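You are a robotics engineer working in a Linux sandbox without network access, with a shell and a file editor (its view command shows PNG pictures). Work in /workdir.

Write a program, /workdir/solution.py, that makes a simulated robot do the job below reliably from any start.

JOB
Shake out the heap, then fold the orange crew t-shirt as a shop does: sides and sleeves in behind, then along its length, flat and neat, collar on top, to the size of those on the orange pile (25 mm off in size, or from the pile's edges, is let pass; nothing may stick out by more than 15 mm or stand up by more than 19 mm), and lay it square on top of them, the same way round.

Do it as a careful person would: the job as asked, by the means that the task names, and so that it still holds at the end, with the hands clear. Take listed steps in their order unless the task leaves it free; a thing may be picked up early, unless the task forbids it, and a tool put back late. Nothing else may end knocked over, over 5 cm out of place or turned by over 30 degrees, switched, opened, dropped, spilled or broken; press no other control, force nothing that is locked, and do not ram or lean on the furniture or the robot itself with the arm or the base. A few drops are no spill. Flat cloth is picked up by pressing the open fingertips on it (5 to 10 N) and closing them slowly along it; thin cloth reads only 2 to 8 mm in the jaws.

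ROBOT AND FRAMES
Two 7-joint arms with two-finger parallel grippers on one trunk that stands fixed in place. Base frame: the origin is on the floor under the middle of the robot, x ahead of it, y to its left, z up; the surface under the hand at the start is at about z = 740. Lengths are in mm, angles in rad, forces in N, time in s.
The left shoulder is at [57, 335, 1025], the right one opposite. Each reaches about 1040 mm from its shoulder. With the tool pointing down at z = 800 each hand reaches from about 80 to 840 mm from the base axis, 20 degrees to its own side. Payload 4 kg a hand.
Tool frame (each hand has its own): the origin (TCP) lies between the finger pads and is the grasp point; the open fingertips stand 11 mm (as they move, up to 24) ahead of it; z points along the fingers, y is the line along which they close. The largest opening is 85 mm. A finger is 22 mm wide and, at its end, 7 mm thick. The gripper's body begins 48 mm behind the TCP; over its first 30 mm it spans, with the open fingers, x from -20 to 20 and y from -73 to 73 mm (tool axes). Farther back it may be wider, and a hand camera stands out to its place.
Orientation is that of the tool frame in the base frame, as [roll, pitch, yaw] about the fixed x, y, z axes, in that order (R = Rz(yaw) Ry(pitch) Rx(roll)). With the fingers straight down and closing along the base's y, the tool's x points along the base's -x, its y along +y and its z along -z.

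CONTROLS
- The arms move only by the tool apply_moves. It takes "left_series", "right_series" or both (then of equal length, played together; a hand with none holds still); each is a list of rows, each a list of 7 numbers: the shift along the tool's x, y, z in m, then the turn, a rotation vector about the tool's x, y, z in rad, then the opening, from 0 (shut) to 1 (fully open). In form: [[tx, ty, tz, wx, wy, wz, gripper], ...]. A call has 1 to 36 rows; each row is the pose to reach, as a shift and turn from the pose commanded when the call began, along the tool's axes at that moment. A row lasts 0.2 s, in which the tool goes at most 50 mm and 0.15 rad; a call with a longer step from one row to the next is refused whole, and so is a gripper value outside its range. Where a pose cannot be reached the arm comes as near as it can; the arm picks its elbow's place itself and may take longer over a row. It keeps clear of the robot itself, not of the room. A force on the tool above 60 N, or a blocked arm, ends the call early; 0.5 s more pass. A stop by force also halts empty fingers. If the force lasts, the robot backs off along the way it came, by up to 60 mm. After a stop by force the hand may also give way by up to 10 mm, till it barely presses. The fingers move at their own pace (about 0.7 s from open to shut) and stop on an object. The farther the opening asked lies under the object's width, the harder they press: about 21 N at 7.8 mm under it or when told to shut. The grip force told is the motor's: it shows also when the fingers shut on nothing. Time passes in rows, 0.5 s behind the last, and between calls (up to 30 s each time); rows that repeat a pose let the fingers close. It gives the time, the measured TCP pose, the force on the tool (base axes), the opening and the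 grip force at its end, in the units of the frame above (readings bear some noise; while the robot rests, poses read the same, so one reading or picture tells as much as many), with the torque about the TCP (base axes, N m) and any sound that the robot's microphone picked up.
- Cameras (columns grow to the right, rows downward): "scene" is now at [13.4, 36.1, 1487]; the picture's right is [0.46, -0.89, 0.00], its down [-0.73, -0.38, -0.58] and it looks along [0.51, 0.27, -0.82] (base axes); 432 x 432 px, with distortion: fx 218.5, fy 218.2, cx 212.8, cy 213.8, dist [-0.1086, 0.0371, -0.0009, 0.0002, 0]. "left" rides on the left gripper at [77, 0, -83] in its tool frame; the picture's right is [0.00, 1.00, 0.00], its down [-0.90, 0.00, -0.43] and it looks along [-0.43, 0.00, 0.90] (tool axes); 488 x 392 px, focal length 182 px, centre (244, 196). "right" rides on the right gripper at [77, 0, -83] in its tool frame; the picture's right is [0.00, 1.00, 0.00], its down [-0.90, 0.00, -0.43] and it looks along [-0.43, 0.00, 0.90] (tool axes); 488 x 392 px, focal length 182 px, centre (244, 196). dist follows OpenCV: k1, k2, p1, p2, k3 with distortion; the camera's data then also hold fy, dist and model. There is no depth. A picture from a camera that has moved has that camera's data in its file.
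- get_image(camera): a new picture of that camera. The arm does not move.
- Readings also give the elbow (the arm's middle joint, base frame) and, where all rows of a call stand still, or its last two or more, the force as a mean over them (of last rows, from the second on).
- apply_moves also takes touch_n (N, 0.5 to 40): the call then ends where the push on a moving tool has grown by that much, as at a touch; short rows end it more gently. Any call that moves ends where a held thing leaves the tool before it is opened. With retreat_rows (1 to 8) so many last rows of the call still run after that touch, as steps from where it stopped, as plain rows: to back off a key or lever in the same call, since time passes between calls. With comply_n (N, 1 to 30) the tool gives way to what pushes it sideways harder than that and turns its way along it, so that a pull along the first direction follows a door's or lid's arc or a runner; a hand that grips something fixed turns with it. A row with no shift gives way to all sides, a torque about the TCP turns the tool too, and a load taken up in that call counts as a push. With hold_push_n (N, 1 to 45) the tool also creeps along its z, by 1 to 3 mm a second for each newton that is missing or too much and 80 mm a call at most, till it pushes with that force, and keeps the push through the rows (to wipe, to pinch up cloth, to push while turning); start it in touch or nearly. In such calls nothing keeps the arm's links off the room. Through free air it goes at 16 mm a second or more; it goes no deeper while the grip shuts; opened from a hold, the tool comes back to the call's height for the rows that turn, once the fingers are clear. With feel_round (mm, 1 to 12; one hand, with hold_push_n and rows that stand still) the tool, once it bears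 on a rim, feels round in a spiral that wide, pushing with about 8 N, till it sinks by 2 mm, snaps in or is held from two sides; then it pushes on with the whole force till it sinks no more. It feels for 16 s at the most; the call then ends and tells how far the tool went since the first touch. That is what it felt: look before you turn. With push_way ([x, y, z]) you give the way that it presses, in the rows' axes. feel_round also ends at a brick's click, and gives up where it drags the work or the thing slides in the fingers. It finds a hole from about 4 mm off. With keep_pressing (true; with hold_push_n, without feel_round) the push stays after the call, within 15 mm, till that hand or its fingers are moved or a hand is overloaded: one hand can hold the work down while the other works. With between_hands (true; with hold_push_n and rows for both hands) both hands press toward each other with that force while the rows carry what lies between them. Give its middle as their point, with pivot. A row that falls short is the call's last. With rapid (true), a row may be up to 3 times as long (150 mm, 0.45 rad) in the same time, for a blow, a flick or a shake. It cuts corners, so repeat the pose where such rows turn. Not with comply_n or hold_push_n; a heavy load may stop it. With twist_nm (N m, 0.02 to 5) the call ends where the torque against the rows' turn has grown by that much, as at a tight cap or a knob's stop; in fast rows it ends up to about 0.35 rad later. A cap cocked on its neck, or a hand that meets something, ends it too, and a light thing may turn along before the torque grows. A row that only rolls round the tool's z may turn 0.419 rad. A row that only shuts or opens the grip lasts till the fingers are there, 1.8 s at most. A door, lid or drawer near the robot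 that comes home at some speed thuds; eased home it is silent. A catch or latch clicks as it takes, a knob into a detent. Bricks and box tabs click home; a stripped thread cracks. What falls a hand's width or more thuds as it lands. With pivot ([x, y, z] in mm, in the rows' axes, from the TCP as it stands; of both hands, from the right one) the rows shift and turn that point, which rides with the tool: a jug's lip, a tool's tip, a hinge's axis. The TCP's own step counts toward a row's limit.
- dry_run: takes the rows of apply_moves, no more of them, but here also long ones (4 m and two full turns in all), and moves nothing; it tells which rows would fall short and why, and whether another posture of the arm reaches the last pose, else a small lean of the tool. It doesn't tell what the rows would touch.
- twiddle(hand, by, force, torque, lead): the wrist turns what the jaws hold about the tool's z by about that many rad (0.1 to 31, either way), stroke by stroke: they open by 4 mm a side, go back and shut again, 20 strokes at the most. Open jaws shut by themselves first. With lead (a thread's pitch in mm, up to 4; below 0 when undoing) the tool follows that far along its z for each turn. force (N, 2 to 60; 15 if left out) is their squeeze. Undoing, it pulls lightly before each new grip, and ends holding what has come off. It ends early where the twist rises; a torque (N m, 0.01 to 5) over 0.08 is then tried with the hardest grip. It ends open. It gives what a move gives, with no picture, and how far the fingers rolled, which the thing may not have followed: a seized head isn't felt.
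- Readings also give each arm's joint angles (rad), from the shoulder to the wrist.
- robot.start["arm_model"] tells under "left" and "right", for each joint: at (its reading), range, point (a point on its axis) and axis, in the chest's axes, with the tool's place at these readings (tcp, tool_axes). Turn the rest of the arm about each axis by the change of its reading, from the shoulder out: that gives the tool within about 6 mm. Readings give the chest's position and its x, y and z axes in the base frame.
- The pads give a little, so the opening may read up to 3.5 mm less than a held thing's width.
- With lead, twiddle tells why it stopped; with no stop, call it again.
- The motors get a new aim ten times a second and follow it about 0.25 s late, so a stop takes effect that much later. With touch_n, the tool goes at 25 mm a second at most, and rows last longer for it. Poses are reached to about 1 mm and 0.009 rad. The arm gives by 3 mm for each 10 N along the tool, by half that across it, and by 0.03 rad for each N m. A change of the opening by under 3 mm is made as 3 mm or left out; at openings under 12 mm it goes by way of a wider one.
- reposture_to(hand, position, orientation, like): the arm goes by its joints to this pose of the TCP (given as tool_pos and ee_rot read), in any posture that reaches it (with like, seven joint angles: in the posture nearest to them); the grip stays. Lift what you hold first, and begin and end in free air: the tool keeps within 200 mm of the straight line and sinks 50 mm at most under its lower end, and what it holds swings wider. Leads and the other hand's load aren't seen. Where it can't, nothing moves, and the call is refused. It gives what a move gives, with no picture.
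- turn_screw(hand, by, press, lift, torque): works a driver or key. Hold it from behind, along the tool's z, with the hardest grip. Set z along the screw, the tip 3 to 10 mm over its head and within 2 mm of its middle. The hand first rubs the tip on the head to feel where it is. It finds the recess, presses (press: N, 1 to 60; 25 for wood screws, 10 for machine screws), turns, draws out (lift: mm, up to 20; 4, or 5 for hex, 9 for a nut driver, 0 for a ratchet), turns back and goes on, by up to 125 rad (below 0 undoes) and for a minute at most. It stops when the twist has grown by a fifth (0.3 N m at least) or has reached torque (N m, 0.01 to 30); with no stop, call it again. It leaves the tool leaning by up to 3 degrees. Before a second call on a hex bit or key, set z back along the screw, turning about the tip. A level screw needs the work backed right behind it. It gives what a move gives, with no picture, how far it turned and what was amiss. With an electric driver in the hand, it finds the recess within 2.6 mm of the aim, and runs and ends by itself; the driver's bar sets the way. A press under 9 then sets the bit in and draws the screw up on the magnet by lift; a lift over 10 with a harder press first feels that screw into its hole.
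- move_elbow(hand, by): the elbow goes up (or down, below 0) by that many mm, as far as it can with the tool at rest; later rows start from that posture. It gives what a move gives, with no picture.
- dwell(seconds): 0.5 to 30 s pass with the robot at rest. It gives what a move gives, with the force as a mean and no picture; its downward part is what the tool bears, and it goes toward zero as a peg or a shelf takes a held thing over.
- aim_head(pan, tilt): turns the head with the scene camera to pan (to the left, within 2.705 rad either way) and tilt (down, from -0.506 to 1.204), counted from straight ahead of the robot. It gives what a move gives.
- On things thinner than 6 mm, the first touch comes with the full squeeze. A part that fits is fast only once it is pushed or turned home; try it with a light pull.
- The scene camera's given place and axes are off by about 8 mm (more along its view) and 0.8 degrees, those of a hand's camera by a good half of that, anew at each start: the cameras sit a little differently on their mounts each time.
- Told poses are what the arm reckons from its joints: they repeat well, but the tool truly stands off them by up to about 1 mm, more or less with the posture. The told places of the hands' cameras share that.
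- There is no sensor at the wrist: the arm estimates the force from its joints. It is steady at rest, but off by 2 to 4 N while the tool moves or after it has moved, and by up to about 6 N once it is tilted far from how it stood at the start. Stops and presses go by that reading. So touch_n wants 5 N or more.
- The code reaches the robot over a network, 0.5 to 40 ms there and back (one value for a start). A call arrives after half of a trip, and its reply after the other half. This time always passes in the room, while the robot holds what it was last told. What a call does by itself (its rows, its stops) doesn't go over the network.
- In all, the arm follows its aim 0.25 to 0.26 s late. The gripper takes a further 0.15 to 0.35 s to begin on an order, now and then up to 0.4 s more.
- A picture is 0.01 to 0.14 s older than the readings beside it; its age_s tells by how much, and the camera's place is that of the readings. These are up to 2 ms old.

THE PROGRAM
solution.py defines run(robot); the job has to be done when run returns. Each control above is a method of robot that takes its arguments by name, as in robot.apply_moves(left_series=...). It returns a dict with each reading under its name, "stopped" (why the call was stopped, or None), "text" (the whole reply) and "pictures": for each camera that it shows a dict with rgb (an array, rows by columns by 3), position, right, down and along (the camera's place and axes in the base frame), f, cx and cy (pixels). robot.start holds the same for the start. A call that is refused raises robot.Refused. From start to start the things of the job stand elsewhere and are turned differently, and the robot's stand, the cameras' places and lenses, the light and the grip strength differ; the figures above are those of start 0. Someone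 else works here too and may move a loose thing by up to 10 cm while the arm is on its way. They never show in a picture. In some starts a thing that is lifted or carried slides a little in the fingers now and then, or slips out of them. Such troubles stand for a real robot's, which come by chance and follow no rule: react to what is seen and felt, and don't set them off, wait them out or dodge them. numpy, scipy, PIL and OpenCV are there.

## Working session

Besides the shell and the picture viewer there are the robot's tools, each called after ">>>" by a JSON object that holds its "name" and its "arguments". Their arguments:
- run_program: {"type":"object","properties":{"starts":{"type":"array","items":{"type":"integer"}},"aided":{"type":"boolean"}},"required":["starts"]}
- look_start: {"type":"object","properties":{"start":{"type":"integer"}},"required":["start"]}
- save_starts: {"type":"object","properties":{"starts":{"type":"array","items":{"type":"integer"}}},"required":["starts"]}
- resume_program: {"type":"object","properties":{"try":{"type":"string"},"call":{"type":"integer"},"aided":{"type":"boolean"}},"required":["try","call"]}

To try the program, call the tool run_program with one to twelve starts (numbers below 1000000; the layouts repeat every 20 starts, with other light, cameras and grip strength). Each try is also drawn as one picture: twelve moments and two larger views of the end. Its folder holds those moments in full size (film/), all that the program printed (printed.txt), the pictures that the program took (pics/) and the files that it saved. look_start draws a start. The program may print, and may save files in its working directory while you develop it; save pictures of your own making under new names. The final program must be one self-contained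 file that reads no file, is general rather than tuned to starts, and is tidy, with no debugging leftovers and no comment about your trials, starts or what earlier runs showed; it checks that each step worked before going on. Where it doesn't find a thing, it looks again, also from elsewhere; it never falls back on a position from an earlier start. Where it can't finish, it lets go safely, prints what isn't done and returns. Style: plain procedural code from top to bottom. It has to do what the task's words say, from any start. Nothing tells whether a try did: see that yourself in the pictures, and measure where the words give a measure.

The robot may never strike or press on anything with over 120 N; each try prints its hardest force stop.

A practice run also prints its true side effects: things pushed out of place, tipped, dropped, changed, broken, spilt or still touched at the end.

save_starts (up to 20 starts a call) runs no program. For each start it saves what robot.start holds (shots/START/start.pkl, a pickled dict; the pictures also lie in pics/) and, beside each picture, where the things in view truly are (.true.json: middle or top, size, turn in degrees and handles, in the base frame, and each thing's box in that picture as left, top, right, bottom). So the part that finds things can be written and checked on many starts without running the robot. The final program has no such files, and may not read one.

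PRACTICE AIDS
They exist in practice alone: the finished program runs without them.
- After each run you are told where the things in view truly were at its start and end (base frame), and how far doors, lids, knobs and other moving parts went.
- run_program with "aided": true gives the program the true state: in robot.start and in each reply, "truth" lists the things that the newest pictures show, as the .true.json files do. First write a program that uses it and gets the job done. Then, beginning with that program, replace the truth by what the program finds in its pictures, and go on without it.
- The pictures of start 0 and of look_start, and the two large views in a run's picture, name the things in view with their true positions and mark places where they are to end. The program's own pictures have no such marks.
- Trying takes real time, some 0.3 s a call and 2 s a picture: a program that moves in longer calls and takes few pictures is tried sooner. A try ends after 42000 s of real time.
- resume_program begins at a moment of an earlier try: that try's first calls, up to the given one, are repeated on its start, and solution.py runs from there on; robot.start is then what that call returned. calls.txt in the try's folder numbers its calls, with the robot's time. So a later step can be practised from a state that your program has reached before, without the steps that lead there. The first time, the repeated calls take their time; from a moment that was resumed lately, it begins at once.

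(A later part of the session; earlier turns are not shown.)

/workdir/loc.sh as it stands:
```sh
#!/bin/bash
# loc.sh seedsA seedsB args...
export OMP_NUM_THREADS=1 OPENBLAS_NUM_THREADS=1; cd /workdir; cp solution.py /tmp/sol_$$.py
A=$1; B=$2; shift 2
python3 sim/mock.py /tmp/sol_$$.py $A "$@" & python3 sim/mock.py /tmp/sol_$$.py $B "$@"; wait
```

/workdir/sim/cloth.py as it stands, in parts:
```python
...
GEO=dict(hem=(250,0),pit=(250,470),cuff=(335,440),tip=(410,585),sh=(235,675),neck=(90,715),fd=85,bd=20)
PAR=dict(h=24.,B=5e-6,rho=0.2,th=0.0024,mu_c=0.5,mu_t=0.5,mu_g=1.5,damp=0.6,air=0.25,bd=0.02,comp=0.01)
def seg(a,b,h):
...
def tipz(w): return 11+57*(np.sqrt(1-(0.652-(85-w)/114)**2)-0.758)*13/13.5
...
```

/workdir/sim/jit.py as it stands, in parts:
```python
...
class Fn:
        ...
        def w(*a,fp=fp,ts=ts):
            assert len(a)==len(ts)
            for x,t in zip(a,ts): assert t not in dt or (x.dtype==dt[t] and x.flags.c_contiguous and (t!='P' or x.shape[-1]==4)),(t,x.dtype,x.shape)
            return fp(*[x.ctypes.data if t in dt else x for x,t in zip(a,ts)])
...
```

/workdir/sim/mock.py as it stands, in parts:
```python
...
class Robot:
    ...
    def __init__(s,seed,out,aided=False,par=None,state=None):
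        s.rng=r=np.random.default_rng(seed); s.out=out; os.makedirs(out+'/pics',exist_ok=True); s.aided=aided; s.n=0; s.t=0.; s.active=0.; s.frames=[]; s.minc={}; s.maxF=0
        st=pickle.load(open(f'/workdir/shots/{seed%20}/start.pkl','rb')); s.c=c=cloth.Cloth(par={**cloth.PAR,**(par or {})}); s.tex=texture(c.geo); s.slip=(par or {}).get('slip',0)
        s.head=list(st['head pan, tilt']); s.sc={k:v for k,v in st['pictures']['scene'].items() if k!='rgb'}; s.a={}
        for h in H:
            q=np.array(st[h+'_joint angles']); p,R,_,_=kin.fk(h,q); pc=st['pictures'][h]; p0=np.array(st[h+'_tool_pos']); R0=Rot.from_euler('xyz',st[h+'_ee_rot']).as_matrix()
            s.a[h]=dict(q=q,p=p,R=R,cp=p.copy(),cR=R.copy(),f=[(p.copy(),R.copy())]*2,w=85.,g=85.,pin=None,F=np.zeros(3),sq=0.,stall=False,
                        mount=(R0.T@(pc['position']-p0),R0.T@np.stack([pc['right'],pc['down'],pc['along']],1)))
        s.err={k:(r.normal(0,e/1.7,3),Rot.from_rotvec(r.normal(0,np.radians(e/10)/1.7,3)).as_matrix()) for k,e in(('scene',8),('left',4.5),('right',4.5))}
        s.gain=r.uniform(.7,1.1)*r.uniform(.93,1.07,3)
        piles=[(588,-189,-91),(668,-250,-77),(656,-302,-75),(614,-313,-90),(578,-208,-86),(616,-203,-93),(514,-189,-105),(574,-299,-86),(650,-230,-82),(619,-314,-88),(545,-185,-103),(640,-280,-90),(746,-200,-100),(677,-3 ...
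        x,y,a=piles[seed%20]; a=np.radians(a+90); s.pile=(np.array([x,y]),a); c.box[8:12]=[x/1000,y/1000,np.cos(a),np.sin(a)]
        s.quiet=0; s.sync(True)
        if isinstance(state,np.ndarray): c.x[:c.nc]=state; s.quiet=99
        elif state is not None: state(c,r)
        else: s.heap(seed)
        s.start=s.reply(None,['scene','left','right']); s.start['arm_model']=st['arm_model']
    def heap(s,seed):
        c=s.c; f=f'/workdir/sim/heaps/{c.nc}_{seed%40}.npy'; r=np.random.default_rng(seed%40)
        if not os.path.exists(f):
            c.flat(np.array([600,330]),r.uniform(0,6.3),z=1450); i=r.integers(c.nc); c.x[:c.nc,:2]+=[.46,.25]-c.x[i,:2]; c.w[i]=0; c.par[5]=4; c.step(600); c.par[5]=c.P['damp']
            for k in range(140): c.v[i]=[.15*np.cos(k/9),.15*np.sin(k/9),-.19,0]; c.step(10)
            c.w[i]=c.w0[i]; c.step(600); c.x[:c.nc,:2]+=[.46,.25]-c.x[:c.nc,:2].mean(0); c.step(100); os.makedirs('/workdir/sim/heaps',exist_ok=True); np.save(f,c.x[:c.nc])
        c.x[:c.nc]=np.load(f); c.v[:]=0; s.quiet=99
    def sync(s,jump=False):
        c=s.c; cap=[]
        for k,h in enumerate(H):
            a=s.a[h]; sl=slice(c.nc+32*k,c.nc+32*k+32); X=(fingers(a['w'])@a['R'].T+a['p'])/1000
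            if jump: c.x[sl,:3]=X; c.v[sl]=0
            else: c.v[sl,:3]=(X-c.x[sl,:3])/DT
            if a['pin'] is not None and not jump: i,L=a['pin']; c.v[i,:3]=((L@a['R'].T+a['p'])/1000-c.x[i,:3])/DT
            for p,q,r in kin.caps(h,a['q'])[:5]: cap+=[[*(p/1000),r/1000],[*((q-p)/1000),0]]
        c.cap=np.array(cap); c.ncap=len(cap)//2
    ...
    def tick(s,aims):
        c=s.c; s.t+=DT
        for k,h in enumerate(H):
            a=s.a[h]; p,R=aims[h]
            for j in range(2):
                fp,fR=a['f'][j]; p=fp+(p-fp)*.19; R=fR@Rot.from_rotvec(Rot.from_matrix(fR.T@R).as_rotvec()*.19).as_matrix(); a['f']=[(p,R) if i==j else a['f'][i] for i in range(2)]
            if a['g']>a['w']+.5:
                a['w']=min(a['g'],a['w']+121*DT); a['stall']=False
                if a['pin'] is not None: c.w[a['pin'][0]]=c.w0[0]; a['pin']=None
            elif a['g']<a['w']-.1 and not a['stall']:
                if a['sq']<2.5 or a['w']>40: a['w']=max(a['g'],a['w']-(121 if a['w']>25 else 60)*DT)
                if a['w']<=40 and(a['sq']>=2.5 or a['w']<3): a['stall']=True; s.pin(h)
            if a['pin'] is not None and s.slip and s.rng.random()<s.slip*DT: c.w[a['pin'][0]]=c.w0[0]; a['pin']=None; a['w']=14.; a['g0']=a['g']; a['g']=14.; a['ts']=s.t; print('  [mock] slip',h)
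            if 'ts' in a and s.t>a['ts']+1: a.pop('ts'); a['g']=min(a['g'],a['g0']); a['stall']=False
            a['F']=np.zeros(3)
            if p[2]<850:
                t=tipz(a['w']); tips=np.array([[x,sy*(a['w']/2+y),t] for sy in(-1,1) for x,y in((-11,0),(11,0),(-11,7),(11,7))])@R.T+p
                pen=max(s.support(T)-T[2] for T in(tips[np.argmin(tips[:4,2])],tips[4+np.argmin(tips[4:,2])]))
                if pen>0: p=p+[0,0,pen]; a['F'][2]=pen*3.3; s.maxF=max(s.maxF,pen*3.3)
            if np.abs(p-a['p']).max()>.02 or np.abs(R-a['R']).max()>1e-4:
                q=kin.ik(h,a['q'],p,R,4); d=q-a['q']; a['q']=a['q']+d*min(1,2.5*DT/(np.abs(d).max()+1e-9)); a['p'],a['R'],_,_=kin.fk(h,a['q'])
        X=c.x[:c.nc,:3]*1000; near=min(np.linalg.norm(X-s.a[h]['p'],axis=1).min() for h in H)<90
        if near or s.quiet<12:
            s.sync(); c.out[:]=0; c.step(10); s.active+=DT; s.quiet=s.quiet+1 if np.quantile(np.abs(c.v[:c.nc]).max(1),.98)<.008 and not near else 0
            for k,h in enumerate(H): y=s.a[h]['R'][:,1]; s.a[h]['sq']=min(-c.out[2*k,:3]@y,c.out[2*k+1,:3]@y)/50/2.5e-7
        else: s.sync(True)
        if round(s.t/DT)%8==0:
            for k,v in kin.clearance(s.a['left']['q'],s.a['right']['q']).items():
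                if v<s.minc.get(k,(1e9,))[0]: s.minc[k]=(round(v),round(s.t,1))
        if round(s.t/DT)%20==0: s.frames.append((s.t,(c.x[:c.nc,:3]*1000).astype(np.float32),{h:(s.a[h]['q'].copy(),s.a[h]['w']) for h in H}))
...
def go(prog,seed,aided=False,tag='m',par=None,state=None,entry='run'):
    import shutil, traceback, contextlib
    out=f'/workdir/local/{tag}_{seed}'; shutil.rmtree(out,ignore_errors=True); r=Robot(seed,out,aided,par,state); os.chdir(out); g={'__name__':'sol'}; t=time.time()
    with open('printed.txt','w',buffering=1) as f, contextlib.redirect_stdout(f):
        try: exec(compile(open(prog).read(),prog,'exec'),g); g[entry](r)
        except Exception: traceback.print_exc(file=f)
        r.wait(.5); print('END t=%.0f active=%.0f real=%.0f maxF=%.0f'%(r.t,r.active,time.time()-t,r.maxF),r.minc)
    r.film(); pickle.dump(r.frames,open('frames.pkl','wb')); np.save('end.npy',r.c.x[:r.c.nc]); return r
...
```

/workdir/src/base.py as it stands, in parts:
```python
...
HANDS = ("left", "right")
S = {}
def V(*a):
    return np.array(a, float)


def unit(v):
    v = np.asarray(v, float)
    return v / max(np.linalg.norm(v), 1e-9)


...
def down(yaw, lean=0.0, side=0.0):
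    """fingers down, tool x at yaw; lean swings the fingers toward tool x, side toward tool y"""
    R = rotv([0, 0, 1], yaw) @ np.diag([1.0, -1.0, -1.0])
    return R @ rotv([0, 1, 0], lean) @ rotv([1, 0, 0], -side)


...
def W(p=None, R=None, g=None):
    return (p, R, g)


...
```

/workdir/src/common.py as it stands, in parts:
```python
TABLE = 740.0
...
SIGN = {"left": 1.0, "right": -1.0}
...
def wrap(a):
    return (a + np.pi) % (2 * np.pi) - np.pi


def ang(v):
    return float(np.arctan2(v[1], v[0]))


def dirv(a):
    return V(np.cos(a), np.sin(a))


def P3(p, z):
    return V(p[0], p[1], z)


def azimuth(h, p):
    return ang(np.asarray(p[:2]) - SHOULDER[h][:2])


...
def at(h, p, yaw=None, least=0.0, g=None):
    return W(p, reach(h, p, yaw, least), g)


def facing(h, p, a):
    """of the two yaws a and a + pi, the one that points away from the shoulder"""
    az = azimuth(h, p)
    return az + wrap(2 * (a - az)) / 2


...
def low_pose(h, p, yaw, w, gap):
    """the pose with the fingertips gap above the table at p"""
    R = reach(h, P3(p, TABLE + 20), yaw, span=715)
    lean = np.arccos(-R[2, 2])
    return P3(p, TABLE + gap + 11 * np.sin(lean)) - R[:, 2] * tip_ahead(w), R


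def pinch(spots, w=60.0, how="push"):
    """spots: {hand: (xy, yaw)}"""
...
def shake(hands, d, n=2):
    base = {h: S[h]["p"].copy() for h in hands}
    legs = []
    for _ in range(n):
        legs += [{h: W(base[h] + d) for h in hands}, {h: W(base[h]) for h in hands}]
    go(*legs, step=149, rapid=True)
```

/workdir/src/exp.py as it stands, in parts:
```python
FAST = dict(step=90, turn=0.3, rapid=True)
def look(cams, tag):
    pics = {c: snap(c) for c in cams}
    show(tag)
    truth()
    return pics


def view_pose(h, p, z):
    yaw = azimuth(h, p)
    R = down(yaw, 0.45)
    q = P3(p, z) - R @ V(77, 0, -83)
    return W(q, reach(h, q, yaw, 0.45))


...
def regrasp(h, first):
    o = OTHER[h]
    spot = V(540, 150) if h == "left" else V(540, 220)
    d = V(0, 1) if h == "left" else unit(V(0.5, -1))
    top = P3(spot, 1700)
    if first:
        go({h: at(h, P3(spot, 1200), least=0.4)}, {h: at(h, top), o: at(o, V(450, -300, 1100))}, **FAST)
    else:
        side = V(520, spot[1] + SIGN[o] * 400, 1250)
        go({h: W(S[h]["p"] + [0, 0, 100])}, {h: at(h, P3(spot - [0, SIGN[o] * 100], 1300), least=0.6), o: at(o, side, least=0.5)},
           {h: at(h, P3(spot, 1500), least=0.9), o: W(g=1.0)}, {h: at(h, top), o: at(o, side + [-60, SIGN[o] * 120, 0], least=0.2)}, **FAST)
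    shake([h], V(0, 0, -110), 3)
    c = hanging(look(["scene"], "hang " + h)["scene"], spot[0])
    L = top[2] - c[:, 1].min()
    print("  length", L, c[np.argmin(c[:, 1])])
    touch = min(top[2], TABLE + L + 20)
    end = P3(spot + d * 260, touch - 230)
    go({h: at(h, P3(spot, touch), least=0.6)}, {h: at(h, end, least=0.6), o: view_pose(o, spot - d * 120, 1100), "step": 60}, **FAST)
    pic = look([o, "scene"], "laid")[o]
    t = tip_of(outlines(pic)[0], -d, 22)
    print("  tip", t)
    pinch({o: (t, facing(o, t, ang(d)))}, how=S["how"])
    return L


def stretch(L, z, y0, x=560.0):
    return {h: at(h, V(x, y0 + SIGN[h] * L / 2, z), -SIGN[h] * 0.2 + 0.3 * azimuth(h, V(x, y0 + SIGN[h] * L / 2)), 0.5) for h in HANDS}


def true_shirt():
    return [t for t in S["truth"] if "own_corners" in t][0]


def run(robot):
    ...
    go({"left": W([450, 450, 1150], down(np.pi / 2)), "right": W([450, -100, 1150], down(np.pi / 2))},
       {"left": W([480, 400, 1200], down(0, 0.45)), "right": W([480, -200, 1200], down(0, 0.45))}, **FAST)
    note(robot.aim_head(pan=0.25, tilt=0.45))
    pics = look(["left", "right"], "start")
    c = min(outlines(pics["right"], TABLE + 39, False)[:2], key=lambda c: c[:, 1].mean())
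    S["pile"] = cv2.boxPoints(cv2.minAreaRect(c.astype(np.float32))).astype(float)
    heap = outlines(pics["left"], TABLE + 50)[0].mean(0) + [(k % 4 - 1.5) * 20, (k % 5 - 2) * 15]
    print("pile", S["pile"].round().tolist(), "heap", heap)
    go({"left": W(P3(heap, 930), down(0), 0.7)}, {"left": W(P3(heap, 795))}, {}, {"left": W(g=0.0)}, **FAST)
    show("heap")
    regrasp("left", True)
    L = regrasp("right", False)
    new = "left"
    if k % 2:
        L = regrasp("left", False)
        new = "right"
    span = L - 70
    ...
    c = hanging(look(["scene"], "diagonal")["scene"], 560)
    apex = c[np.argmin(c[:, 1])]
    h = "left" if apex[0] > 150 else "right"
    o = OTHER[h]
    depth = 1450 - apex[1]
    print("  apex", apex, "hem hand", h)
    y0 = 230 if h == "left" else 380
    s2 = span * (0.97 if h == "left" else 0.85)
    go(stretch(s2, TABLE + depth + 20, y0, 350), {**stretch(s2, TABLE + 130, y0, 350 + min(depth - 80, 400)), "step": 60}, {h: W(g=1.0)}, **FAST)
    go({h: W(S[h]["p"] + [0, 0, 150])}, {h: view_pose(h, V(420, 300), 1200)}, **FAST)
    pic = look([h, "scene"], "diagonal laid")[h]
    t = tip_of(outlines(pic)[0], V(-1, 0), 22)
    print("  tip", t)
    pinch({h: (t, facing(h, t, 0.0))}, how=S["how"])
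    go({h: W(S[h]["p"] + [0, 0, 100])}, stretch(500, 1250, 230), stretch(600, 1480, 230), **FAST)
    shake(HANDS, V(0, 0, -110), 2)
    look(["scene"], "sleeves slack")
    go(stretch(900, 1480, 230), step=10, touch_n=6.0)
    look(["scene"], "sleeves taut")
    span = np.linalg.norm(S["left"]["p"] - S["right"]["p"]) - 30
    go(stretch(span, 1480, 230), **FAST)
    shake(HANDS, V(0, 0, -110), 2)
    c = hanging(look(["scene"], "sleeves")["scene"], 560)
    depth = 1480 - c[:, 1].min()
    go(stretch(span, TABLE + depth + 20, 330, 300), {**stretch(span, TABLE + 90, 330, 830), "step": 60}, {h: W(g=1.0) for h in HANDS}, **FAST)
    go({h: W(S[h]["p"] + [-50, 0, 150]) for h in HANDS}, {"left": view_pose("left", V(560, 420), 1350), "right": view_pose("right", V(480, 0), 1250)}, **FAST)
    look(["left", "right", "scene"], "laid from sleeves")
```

View /workdir/local/m_6/film.png

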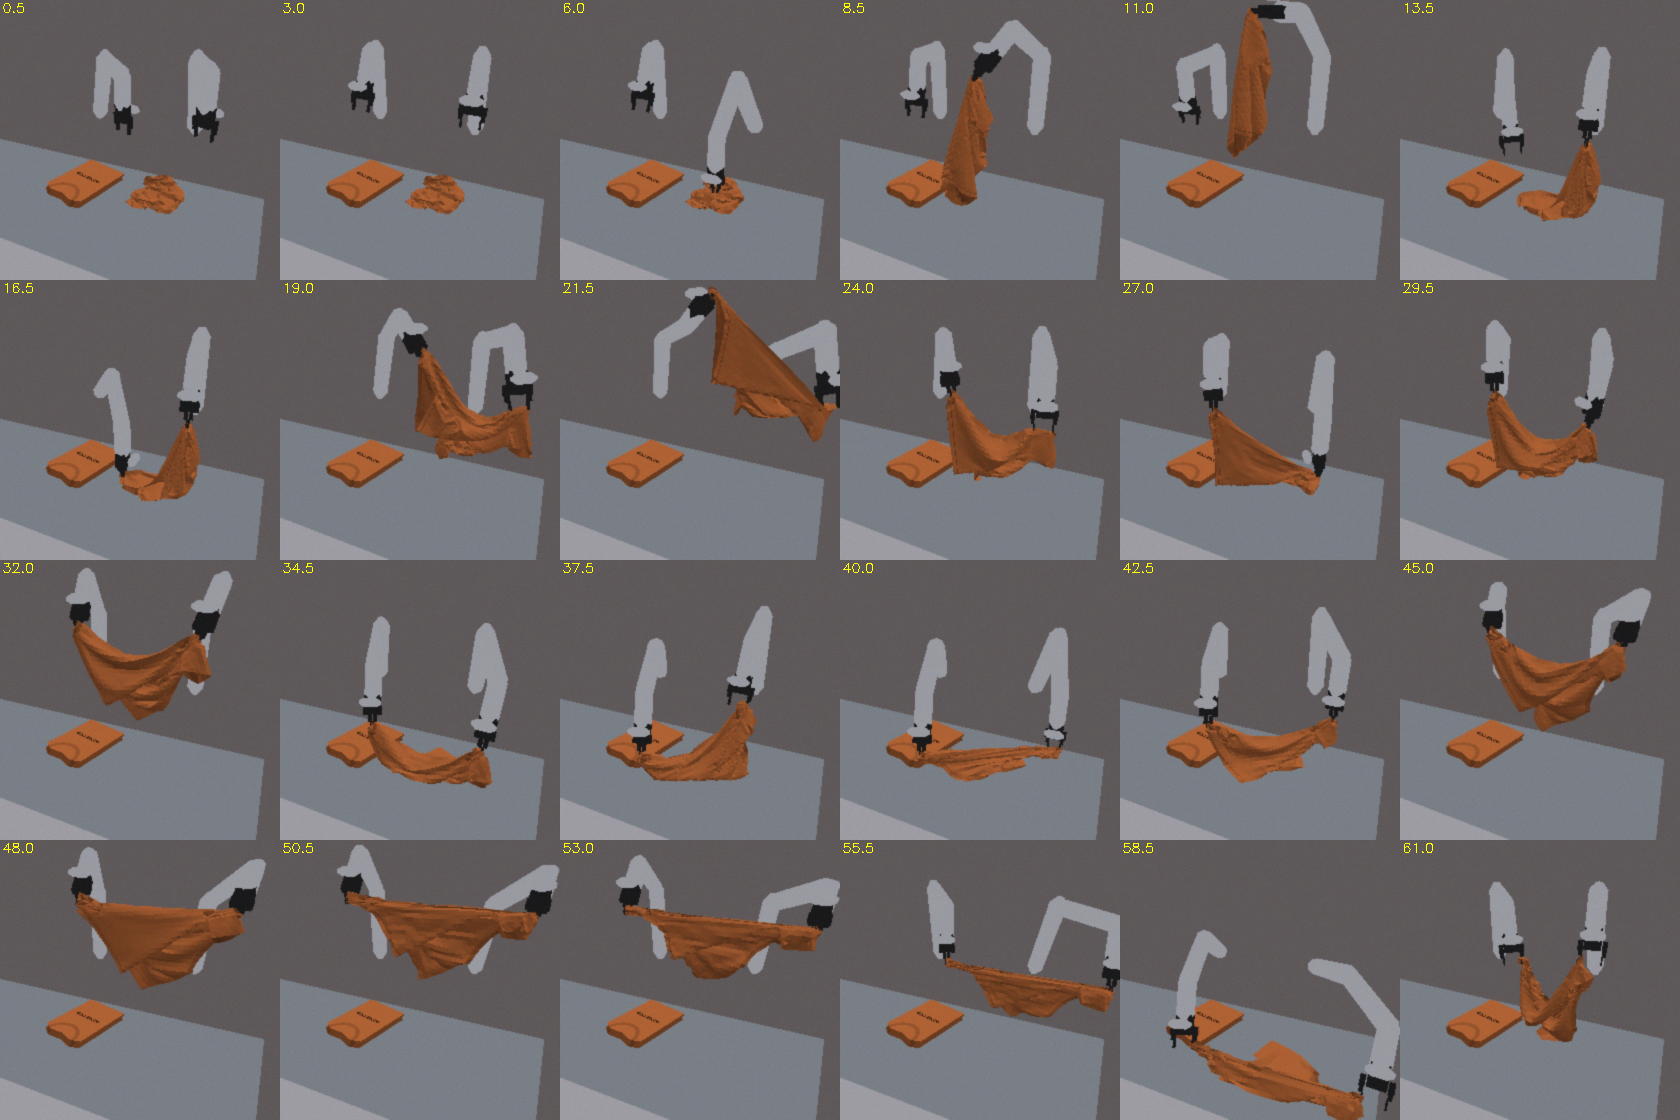

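```bash
cd /workdir; python3 - <<'E'
import re
s=open('sim/mock.py').read()
s=s.replace("""            if jump: c.x[sl,:3]=X; c.v[sl]=0
""","""            if a.get('ghost',0)>s.t-DT*1.5:
                L=(c.x[:c.nc,:3]*1000-a['p'])@a['R']
                if a['w']<30 or((np.abs(L[:,0])<22)&(np.abs(np.abs(L[:,1])-a['w']/2-8)<20)&(L[:,2]<tipz(a['w'])-6)&(L[:,2]>-60)).any(): a['ghost']=s.t+.05
                c.x[sl,:3]=X+(2 if a['ghost']>s.t else 0); c.v[sl]=0
            elif jump: c.x[sl,:3]=X; c.v[sl]=0
""").replace("if a.get('ghost',0)>s.t-DT*1.5","if a.get('ghost',-9)>s.t-DT*1.5")
s=s.replace("c.w[a['pin'][0]]=c.w0[0]; a['pin']=None","c.w[a['pin'][0]]=c.w0[0]; a['pin']=None; a['ghost']=s.t+.2")
open('sim/mock.py','w').write(s)
s=open('src/exp.py').read()
s=s.replace("""        side = V(520, spot[1] + SIGN[o] * 400, 1250)
        go({h: W(S[h]["p"] + [0, 0, 100])}, {h: at(h, P3(spot - [0, SIGN[o] * 100], 1300), least=0.6), o: at(o, side, least=0.5)},
           {h: at(h, P3(spot, 1500), least=0.9), o: W(g=1.0)}, {h: at(h, top), o: at(o, side + [-60, SIGN[o] * 120, 0], least=0.2)}, **FAST)
    shake([h], V(0, 0, -110), 3)
""","""        side = V(520, spot[1] + SIGN[o] * 290, 1120)
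        go({h: W(S[h]["p"] + [0, 0, 90])}, {h: at(h, P3(spot, 1120), least=0.3), o: at(o, side, least=0.3)}, {o: W(g=1.0)},
           {h: at(h, P3(spot, 1300), least=0.7), "n": 3}, {h: at(h, top), o: at(o, side + [-60, SIGN[o] * 150, 50], least=0.2)}, **FAST)
    shake([h], V(0, 0, -110), 3)
    look(["scene"], "swing")
    go({h: W(), "n": 2})
""")
s=s.replace("""    go({"left": W(P3(heap, 930)""","""    if k >= 106:
        return by_truth(k)
    go({"left": W(P3(heap, 930)""")
s=s.replace("""{h: W(g=1.0)}, **FAST)""","""{h: W(g=1.0)}, {}, {}, **FAST)""").replace("""{h: W(g=1.0) for h in HANDS}, **FAST)""","""{h: W(g=1.0) for h in HANDS}, {}, {}, **FAST)""")
s+='''    hem_lay(k)


def corners():
    return np.array(true_shirt()["own_corners"], float)


def overview(tag):
    go({h: W(S[h]["p"] + [0, 0, 120]) for h in HANDS}, {"left": view_pose("left", V(600, 520), 1330), "right": view_pose("right", V(560, 0), 1250)}, **FAST)
    look(["left", "right", "scene"], tag)


def hem_lay(k, held=False):
    if not held:
        C = corners()[:2, :2]
        cen = np.array(true_shirt()["centre"][:2])
        C = C[np.argsort(-C[:, 1])]
        if np.linalg.norm(C[0] - C[1]) < 220 or C[:, 0].min() < 255:
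            return
        T = [c + unit(cen - c) * 22 for c in C]
        pinch({h: (t, facing(h, t, 0.0)) for h, t in zip(HANDS, T)}, how=S["how"])
    go({h: W(S[h]["p"] + [0, 0, 90]) for h in HANDS}, stretch(350, 1250, 200), stretch(380, 1540, 200), **FAST)
    go(stretch(620, 1540, 200), step=10, touch_n=6.0)
    look(["scene"], "hem taut")
    span = np.linalg.norm(S["left"]["p"] - S["right"]["p"]) - 15
    go(stretch(span, 1540, 200), **FAST)
    shake(HANDS, V(0, 0, -110), 3)
    go({"left": W(), "n": 2})
    look(["scene"], "hem hold")
    L = 1540 - true_shirt()["neck"][2]

    def line(y, z, a=np.pi / 2, xc=560.0):
        P = {h: P3(V(xc, y) + SIGN[h] * span / 2 * dirv(np.pi / 2 - a), z) for h in HANDS}
        return {h: at(h, P[h], (0.9 if h == "right" else 0.0) if y > 250 else (0.6 if h == "right" else -0.4), 0.3, None) for h in HANDS}
    go(line(300, 1500, 0.8), line(540, TABLE + L + 10), {**line(260, TABLE + L * 0.55), "step": 60}, {**line(10, TABLE + 45), "step": 60}, {}, **FAST)
    go({h: W(g=0.6) for h in HANDS})
    overview("laid from hem")


def side_fold(k, far):
    C = corners()[:, :2]
    neck = np.array(true_shirt()["neck"][:2])
    mid = C[:2].mean(0)
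    u = unit(neck - mid)
    n = V(u[1], -u[0])
    n = n if (n[0] > 0) == far else -n
    if "axis" in S:
        mid, u, n = S["axis"][0], S["axis"][1], -S["axis"][2]
    S["axis"] = (mid, u, n)
    hem = max(C[:2], key=lambda c: c @ n) - n * 18 + u * 22
    tip = max(C[2:], key=lambda c: c @ n) - n * 22 - u * 22
    if tip[0] < 275:
        tip = tip + n * (275 - tip[0]) / n[0]
    P = {"right": hem, "left": tip}
    d = {h: (P[h] - mid) @ n - 143 for h in HANDS}
    print("fold", P, d)
    if min(d.values()) < 20 or np.linalg.norm(hem - tip) < 300:
        return False
    a = ang(n) + (0 if k % 2 or far else np.pi / 2)
    yaw = {h: facing(h, P[h], a) for h in HANDS}
    pinch({h: (P[h], yaw[h]) for h in HANDS}, w=50.0, how=S["how"])
    look(["left", "right"], "fold grip")
    legs = []
    for t in np.linspace(0, np.pi, 11)[1:]:
        leg = {}
        for h in HANDS:
            p, R = low_pose(h, P[h] + n * d[h] * (np.cos(t) - 1), yaw[h], 5, 0)
            leg[h] = W(p + [0, 0, 0.85 * d[h] * np.sin(t) + 12], R)
        legs.append(leg)
    go(*legs, {}, **FAST)
    look(["scene"], "fold down")
    go({h: W(g=0.45) for h in HANDS})
    overview("folded")
    return True


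def by_truth(k):
    C = corners()[:, :2]
    cen = np.array(true_shirt()["centre"][:2])
    t = C[0] + unit(cen - C[0]) * 8
    pinch({"left": (t, facing("left", t, ang(cen - C[0])))}, w=50.0, how=S["how"])
    spot = V(540, 200)
    go({"left": at("left", P3(spot, 1200), least=0.4)}, {"left": at("left", P3(spot, 1720)), "right": W([450, -250, 1150], down(1.1, 1.45))}, **FAST)
    shake(["left"], V(0, 0, -110), 3)
    go({"left": W(), "n": 2})
    look(["scene", "right"], "hang hem")
    B = corners()[1]
    off = B[:2] - np.array(true_shirt()["centre"][:2])
    low = corners()[:, 2].min()
    ways = [(V(520, 20), V(520, 600)), (V(300, 220), V(850, 200)), (V(850, 180), V(330, 220)), (V(480, 560), V(480, 20))]
    a, b = min(ways, key=lambda w: unit(w[1] - w[0]) @ unit(off))
    touch = min(1700, 1720 - low + TABLE + 10)
    print("offset", off, "way", a, b)
    go({"left": at("left", P3(a, touch)), "right": at("right", V(350, -300, 1100), least=0.3)},
       {"left": at("left", P3((a + b) / 2, touch - 330), least=0.6), "step": 60}, {"left": at("left", P3(b, touch - 660), least=0.6), "step": 60},
       {"right": view_pose("right", V(500, 100), 1150)}, **FAST)
    look(["right", "scene"], "laid fan")
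    B = corners()[1][:2]
    t = B + unit(np.array(true_shirt()["centre"][:2]) - B) * 10
    if np.linalg.norm(S["left"]["p"][:2] - t) < 330:
        print("close hands")
    pinch({"right": (t, facing("right", t, ang(b - a)))}, w=50.0, how=S["how"])
    hem_lay(k, True)
    if side_fold(k, True):
        side_fold(k, False)
'''
open('src/exp.py','w').write(s)
s=open('sim/mock.py').read()
s=s.replace("elif state is not None: state(c,r)\n        else: s.heap(seed)","elif state is not None: state(c,r)\n        else: s.heap(seed)")
open('sim/mock.py','w').write(s)
E
sed -i 's/damp=0.6/damp=1.2/' sim/cloth.py
cat > pr.sh <<'E'
grep -v "truth {" $1/printed.txt | sed 's/ q\[[^]]*\]//g; s/ F\[0.0, 0.0, 0.0\]//g; s/\.[0-9]\+\([],]\)/\1/g' | cut -c1-${2:-150}
E
chmod +x pr.sh; cat src/base.py src/common.py src/exp.py > solution.py; time ./loc.sh 4 107 aided=1; for s in 4 107; do ./pr.sh local/m_$s | grep -v "  low\|swing"; done
```

```text
start t=4.3 | l [480, 400, 1200] w85.0 | r [480, -200, 1200] w85.0
pile [[380, -87], [401, -367], [767, -339], [745, -59]] heap [435.57446809 283]
  [mock] pin left w 3.7 (21, array([-180.,  395.,   -1.]), array([-60., 520.,   1.]))
heap t=6.9 | l [435, 283, 795] w3.7 | r [480, -200, 1200] w85.0
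hang left t=12.2 | l [540, 150, 1700] w3.7 | r [450, -300, 1100] w85.0
  length 508.0 [ 136. 1192.]
laid t=14.9 | l [540, 408, 1039] w3.7 | r [512, 7, 992] w85.0
  tip [534.16500428 159]
  [mock] pin right w 2.0 [[367, 502, -1], [378, 523, -1], [360, 520, -1], [348, 540, -1], [372, 540, -1], [312, 561, -1], [336, 561, -1], [276, 582, -
  pinched t=18.9 | l [540, 410, 1038] w3.7 | r [534, 159, 767] F[0, 0, 5] w2.0
hang right t=25.1 | l [460, 660, 1170] w85.0 | r [539, 219, 1698] w2.0
  length 776.0 [312. 924.]
laid t=27.6 | l [453, 330, 993] w85.0 | r [655, -11, 1306] w2.0
  tip [579.87435528 138.1015972 ]
  [mock] pin left w 2.0 [[-250, 47, 0], [-250, 24, 0]]
  pinched t=31.7 | l [579, 138, 768] w2.0 | r [656, -12, 1304] w2.0
diagonal t=35.7 | l [559, 502, 1446] w2.0 | r [559, -203, 1445] w2.0
  apex [192. 972.] hem hand left
diagonal laid t=42.2 | l [389, 305, 1091] w85.0 | r [747, -112, 868] w2.0
  tip [426.8890412  285]
  [mock] pin left w 2.0 [[-366, 608, 0], [-388, 596, 0], [-410, 585, 0], [-399, 564, 1], [-372, 582, 1], [-348, 582, 1], [-399, 564, -1], [-389, 544, 
  pinched t=46.0 | l [426, 285, 764] w2.0 | r [747, -112, 868] w2.0
sleeves slack t=50.0 | l [559, 529, 1476] w2.0 | r [559, -70, 1475] w2.0
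sleeves taut t=56.5 | l [559, 679, 1480] w2.0 | r [559, -219, 1478] w2.0
sleeves t=58.5 | l [559, 664, 1477] w2.0 | r [559, -205, 1475] w2.0
laid from sleeves t=65.4 | l [529, 416, 1239] w85.0 | r [456, -21, 1139] w85.0
  [mock] pin left w 8.0 (33, array([-250.,    0.,   -1.]), array([-12., 208.,   1.]))
  [mock] pin right w 2.0 [[250, 0, 0], [250, 24, 0]]
  pinched t=69.7 | l [651, 352, 771] F[0, 0, 10] w8.0 | r [566, 107, 769] F[0, 0, 5] w2.0
hem taut t=77.5 | l [559, 510, 1536] w8.0 | r [559, -109, 1538] w2.0
hem hold t=80.8 | l [559, 502, 1536] w8.0 | r [559, -102, 1538] w2.0
laid from hem t=89.5 | l [570, 506, 1216] w51.0 | r [530, -18, 1138] w51.0
END t=90 active=85 real=297 maxF=103 {'arms': (-75, 83.8), 'mast': (-9, 83.2), 'table': (61, 44.4), 'wall': (153, 84.8), 'self': (140, 86.8)}
start t=4.0 | l [479, 400, 1200] w85.0 | r [480, -199, 1200] w85.0
pile [[375, -172], [393, -452], [759, -428], [741, -149]] heap [506.66037736 248]
  [mock] pin left w 3.3 [[-250, 24, 0], [-250, 0, 0], [-226, 0, 1], [-202, 0, 1], [-179, 0, 1], [-216, 21, 1], [-192, 21, 1], [-168, 21, 1], [-228, 42
  pinched t=8.3 | l [328, 291, 764] F[0, 0, 2] w3.3 | r [480, -199, 1200] w85.0
hang hem t=13.8 | l [539, 200, 1719] w3.3 | r [450, -249, 1150] w85.0
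offset [-3. 43.] way [480. 560.] [480.  20.]
stopped: force
laid fan t=18.7 | l [479, 63, 769] F[0, 0, 25] w3.3 | r [350, -300, 1098] w85.0
close hands
  [mock] pin right w 1.8 []
  pinched t=23.1 | l [479, 64, 769] F[0, 0, 16] w3.3 | r [401, 107, 768] w0.0
hem taut t=31.1 | l [559, 510, 1543] w3.3 | r [559, -109, 1539] w0.0
hem hold t=34.4 | l [559, 502, 1543] w3.3 | r [559, -102, 1539] w0.0
laid from hem t=43.3 | l [572, 506, 1223] w51.0 | r [530, -18, 1140] w51.0
fold {'right': array([848,  30]), 'left': array([884, 570])} {'left': np.float64(-42.64168108080344), 'right': np.float64(-128.02665667500278)}
END t=44 active=39 real=77 maxF=86 {'arms': (-81, 37.6), 'mast': (-48, 36.6), 'table': (56, 18.6), 'wall': (150, 39.8), 'self': (110, 6.6)}
real	5m12.191s
user	6m40.570s
sys	0m0.779s
```

```bash
cd /workdir; python3 - <<'E'
s=open('src/exp.py').read()
a=s.index('    def line(y, z'); b=s.index('    go({h: W(g=0.6) for h in HANDS})')
s=s[:a]+'''    go(stretch(span, TABLE + L - 10, 310, 790), {**stretch(span, TABLE + L * 0.5, 330, 560), "step": 70}, {**stretch(span, TABLE + 45, 350, 270), "step": 70}, {}, **FAST)
'''+s[b:]
a=s.index('def side_fold'); b=s.index('def by_truth')
s=s[:a]+'''def fold_with(k, P, mid, n, along):
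    d = {h: (P[h] - mid) @ n - 143 for h in P}
    print("fold", P, d)
    if min(d.values()) < 20:
        return False
    yaw = {h: facing(h, P[h], ang(n) + (np.pi / 2 if along else 0)) for h in P}
    pinch({h: (P[h], yaw[h]) for h in P}, w=50.0, how=S["how"])
    look(list(P), "fold grip")
    legs = []
    for t in np.linspace(0, np.pi, 9)[1:]:
        leg = {}
        for h in P:
            p, R = low_pose(h, P[h] + n * d[h] * (np.cos(t) - 1), yaw[h], 5, 0)
            leg[h] = W(p + [0, 0, 0.85 * d[h] * np.sin(t) + 12], R)
        legs.append(leg)
    go(*legs, {}, **FAST)
    look(["scene"], "fold down")
    go({h: W(g=0.45) for h in P})
    return True


def side_fold(k):
    C = corners()[:, :2]
    neck = np.array(true_shirt()["neck"][:2])
    mid = C[:2].mean(0)
    u = unit(neck - mid)
    if u[0] < 0.8 or np.linalg.norm(C[0] - C[1]) < 380 or np.linalg.norm(neck - mid) < 500:
        return
    for n in (V(u[1], -u[0]), V(-u[1], u[0])):
        C = corners()[:, :2]
        hem = max(C[:2], key=lambda c: c @ n) - n * 15 + u * 22
        tip = max(C[2:], key=lambda c: c @ n) - n * 20 - u * 22
        hem[0] = max(hem[0], 268)
        if n[1] < 0:
            fold_with(k, {"right": hem, "left": tip}, mid, n, k % 2)
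        else:
            tip[1] = min(tip[1], 760)
            fold_with(k, {"left": tip}, mid, n, k % 2)
            go({"left": W(S["left"]["p"] + [0, 0, 120])}, {"left": at("left", P3(hem, 900))}, **FAST)
            fold_with(k, {"left": hem}, mid, n, k % 2)
        overview("folded")


'''+s[b:]
s=s.replace("""    if side_fold(k, True):
        side_fold(k, False)
""","    side_fold(k)\n")
s=s.replace("P3(b, touch - 660)","P3(b, max(touch - 660, 930))").replace("P3((a + b) / 2, touch - 330)","P3((a + b) / 2, max(touch - 330, 1000))")
s=s.replace("""    if np.linalg.norm(S["left"]["p"][:2] - t) < 330:
        print("close hands")
""","""    if np.linalg.norm(S["left"]["p"][:2] - t) < 200 or t[1] > S["left"]["p"][1] + 100:
        print("close hands")
        return
""").replace(", (V(480, 560), V(480, 20))]","]")
s=s.replace("""    B = corners()[1]
""","""    j = int(np.argmin(corners()[:2, 2]))
    B = corners()[j]
""").replace("B = corners()[1][:2]","B = corners()[j][:2]")
s=s.replace("""    hem_lay(k)
""","""    hem_lay(k) if k % 2 == 0 else None
""")
open('src/exp.py','w').write(s)
E
cat src/base.py src/common.py src/exp.py > solution.py; time ./loc.sh 108 107 aided=1; for s in 108 107; do ./pr.sh local/m_$s | grep -v "  low\|swing"; done
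```

```text
start t=4.3 | l [480, 400, 1200] w85.0 | r [479, -200, 1200] w85.0
pile [[445, -122], [484, -406], [852, -355], [813, -71]] heap [420.77115987 260]
  [mock] pin left w 2.7 [[-250, 94, 0], [-250, 70, 0], [-216, 62, 1], [-192, 62, 1], [-168, 62, 1], [-144, 62, 1], [-228, 83, 1], [-204, 83, 1], [-180
  pinched t=8.0 | l [362, 163, 769] F[0, 0, 17] w2.7 | r [479, -200, 1200] w85.0
hang hem t=13.5 | l [540, 200, 1720] w2.7 | r [449, -250, 1150] w85.0
offset [-73. -45.] way [300. 220.] [850. 200.]
laid fan t=18.8 | l [850, 200, 930] w2.7 | r [475, 73, 1042] w85.0
  [mock] pin right w 2.7 (17, array([12.,  0., -1.]), array([250., 333.,   0.]))
  pinched t=22.2 | l [850, 200, 930] w2.7 | r [615, 231, 775] F[0, 0, 29] w2.7
hem taut t=30.0 | l [560, 509, 1540] w2.7 | r [559, -110, 1542] w2.7
hem hold t=33.3 | l [560, 502, 1540] w2.7 | r [559, -102, 1542] w2.7
laid from hem t=40.2 | l [566, 510, 1219] w51.0 | r [533, -16, 1142] w51.0
END t=41 active=35 real=129 maxF=42 {'arms': (51, 19.8), 'mast': (-12, 38.2), 'table': (66, 20.6), 'wall': (174, 18.2), 'self': (140, 37.2)}
start t=4.0 | l [479, 400, 1200] w85.0 | r [480, -199, 1200] w85.0
pile [[375, -172], [393, -452], [759, -428], [741, -149]] heap [506.66037736 248]
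  [mock] pin left w 3.3 [[-250, 24, 0], [-250, 0, 0], [-226, 0, 1], [-202, 0, 1], [-179, 0, 1], [-216, 21, 1], [-192, 21, 1], [-168, 21, 1], [-228, 42
  pinched t=8.3 | l [328, 291, 764] F[0, 0, 2] w3.3 | r [480, -199, 1200] w85.0
hang hem t=13.8 | l [539, 200, 1719] w3.3 | r [450, -249, 1150] w85.0
offset [-3. 43.] way [300. 220.] [850. 200.]
laid fan t=19.1 | l [849, 199, 929] w3.3 | r [475, 73, 1042] w85.0
close hands
END t=20 active=15 real=28 maxF=13 {'arms': (109, 19.6), 'mast': (175, 19.4), 'table': (62, 6.8), 'wall': (174, 18.8), 'self': (110, 6.6)}
real	2m24.362s
user	2m53.338s
sys	0m0.332s
```

```bash
cd /workdir; python3 - <<'E'
s=open('src/exp.py').read()
s=s.replace("""    low = corners()[:, 2].min()
""","""    if k >= 108:
        off = B[:2] - spot
        need = wrap(np.radians(-125) - ang(off))
        turn = np.clip(need, -1.15, 1.15)
        top = V(500, 200, 1690)
        az = azimuth("left", top)
        go({"left": W(top, down(az + turn, 1.92))}, {"n": 5}, turn=0.14)
        look(["scene", "right"], "hang turned")
        B = corners()[j]
        a = np.clip(wrap(ang(top[:2] - B[:2]) - 1.0) + 1.0, 0.35, 1.75)
        print("need", need, "approach", a, "wanted", ang(top[:2] - B[:2]))
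        R = down(a, np.pi / 2 - 0.15)
        B = B + [0, 0, 8]
        go({"right": W(B - 150 * R[:, 2], R, 0.7)}, {}, **FAST)
        look(["right"], "before corner")
        B = corners()[j] + [0, 0, 8]
        go({"right": W(B + 3 * R[:, 2])}, {}, {"right": W(g=0.0)})
        look(["right", "scene"], "corner")
        go({"right": W(S["right"]["p"] + [0, -100, 120]), "left": W(S["left"]["p"] + [0, 120, -100])}, stretch(380, 1500, 200), **FAST)
        hem_lay(k, "air")
        return side_fold(k)
    low = corners()[:, 2].min()
""")
s=s.replace("""    go({h: W(S[h]["p"] + [0, 0, 90]) for h in HANDS}, stretch(350, 1250, 200), stretch(380, 1540, 200), **FAST)
    go(stretch(620""","""    if held != "air":
        go({h: W(S[h]["p"] + [0, 0, 90]) for h in HANDS}, stretch(350, 1250, 200), **FAST)
    go(stretch(380, 1540, 200), **FAST)
    go(stretch(620""")
s=s.replace("stretch(span, TABLE + 45, 350, 270)","stretch(span, TABLE + 45, 350, 285)")
open('src/exp.py','w').write(s)
E
cat src/base.py src/common.py src/exp.py > solution.py; time ./loc.sh 108 109 aided=1; for s in 108 109; do ./pr.sh local/m_$s | grep -v "  low\|swing"; done
```

```text
start t=4.3 | l [480, 400, 1200] w85.0 | r [479, -200, 1200] w85.0
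pile [[445, -122], [484, -406], [852, -355], [813, -71]] heap [420.77115987 260]
  [mock] pin left w 2.7 [[-250, 94, 0], [-250, 70, 0], [-216, 62, 1], [-192, 62, 1], [-168, 62, 1], [-144, 62, 1], [-228, 83, 1], [-204, 83, 1], [-180
  pinched t=8.0 | l [362, 163, 769] F[0, 0, 17] w2.7 | r [479, -200, 1200] w85.0
hang hem t=13.5 | l [540, 200, 1720] w2.7 | r [449, -250, 1150] w85.0
hang turned t=15.6 | l [500, 200, 1690] w2.7 | r [449, -250, 1150] w85.0
need 0.2874525859520354 approach 0.8784618921218663 wanted 0.8784618921218663
before corner t=17.3 | l [500, 200, 1690] w2.7 | r [371, 44, 1388] w59.5
  [mock] pin right w 2.2 [[250, 24, 0], [250, 47, 0], [228, 42, 1]]
corner t=19.5 | l [500, 200, 1690] w2.7 | r [466, 158, 1366] w2.2
hem taut t=27.2 | l [560, 509, 1540] w2.7 | r [559, -109, 1540] w2.2
hem hold t=30.5 | l [560, 502, 1540] w2.7 | r [559, -102, 1540] w2.2
laid from hem t=37.4 | l [566, 510, 1218] w51.0 | r [530, -17, 1139] w50.6
END t=38 active=33 real=59 maxF=33 {'arms': (140, 19.6), 'mast': (-35, 35.4), 'table': (69, 7.2), 'wall': (262, 31.6), 'self': (141, 34.4)}
start t=4.4 | l [479, 400, 1200] w85.0 | r [480, -199, 1200] w85.0
pile [[428, -179], [438, -459], [804, -445], [793, -165]] heap [452.64646465 284]
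  [mock] pin left w 3.3 (18, array([-228.,    0.,   -1.]), array([-60.,  62.,   1.]))
  pinched t=8.7 | l [492, 382, 767] F[0, 0, 6] w3.3 | r [480, -199, 1200] w85.0
hang hem t=14.2 | l [540, 200, 1718] w3.3 | r [450, -249, 1150] w85.0
hang turned t=17.5 | l [500, 200, 1688] w3.3 | r [450, -249, 1150] w85.0
need -1.1532968081879653 approach 1.022772410370619 wanted 1.022772410370619
before corner t=19.2 | l [500, 200, 1688] w3.3 | r [375, -4, 1483] w59.5
  [mock] pin right w 2.2 [[250, 0, 0], [226, 0, 1], [155, 0, -1], [179, 0, -1]]
corner t=21.3 | l [500, 200, 1688] w3.3 | r [454, 130, 1459] w2.2
hem taut t=29.4 | l [560, 509, 1538] w3.3 | r [560, -109, 1540] w2.2
hem hold t=32.7 | l [560, 502, 1538] w3.3 | r [560, -102, 1540] w2.2
laid from hem t=39.6 | l [566, 510, 1216] w51.0 | r [530, -17, 1139] w50.6
END t=40 active=35 real=76 maxF=17 {'arms': (183, 21.6), 'mast': (1, 38.2), 'table': (64, 7.0), 'wall': (262, 34.0), 'self': (142, 37.8)}
real	1m32.961s
user	2m31.994s
sys	0m0.310s
```

```bash
cd /workdir; sed -i 's/y0 + SIGN\[h\] \* L \/ 2)), 0.5) for h in HANDS}/y0 + SIGN[h] * L \/ 2)), 0.5 if x > 450 else 0.0) for h in HANDS}/' src/exp.py; grep -n "x > 450" src/exp.py | cut -c1-60; cat src/base.py src/common.py src/exp.py > solution.py; python3 -c "import solution"
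```

```text
57:    return {h: at(h, V(x, y0 + SIGN[h] * L / 2, z), -SIGN
```

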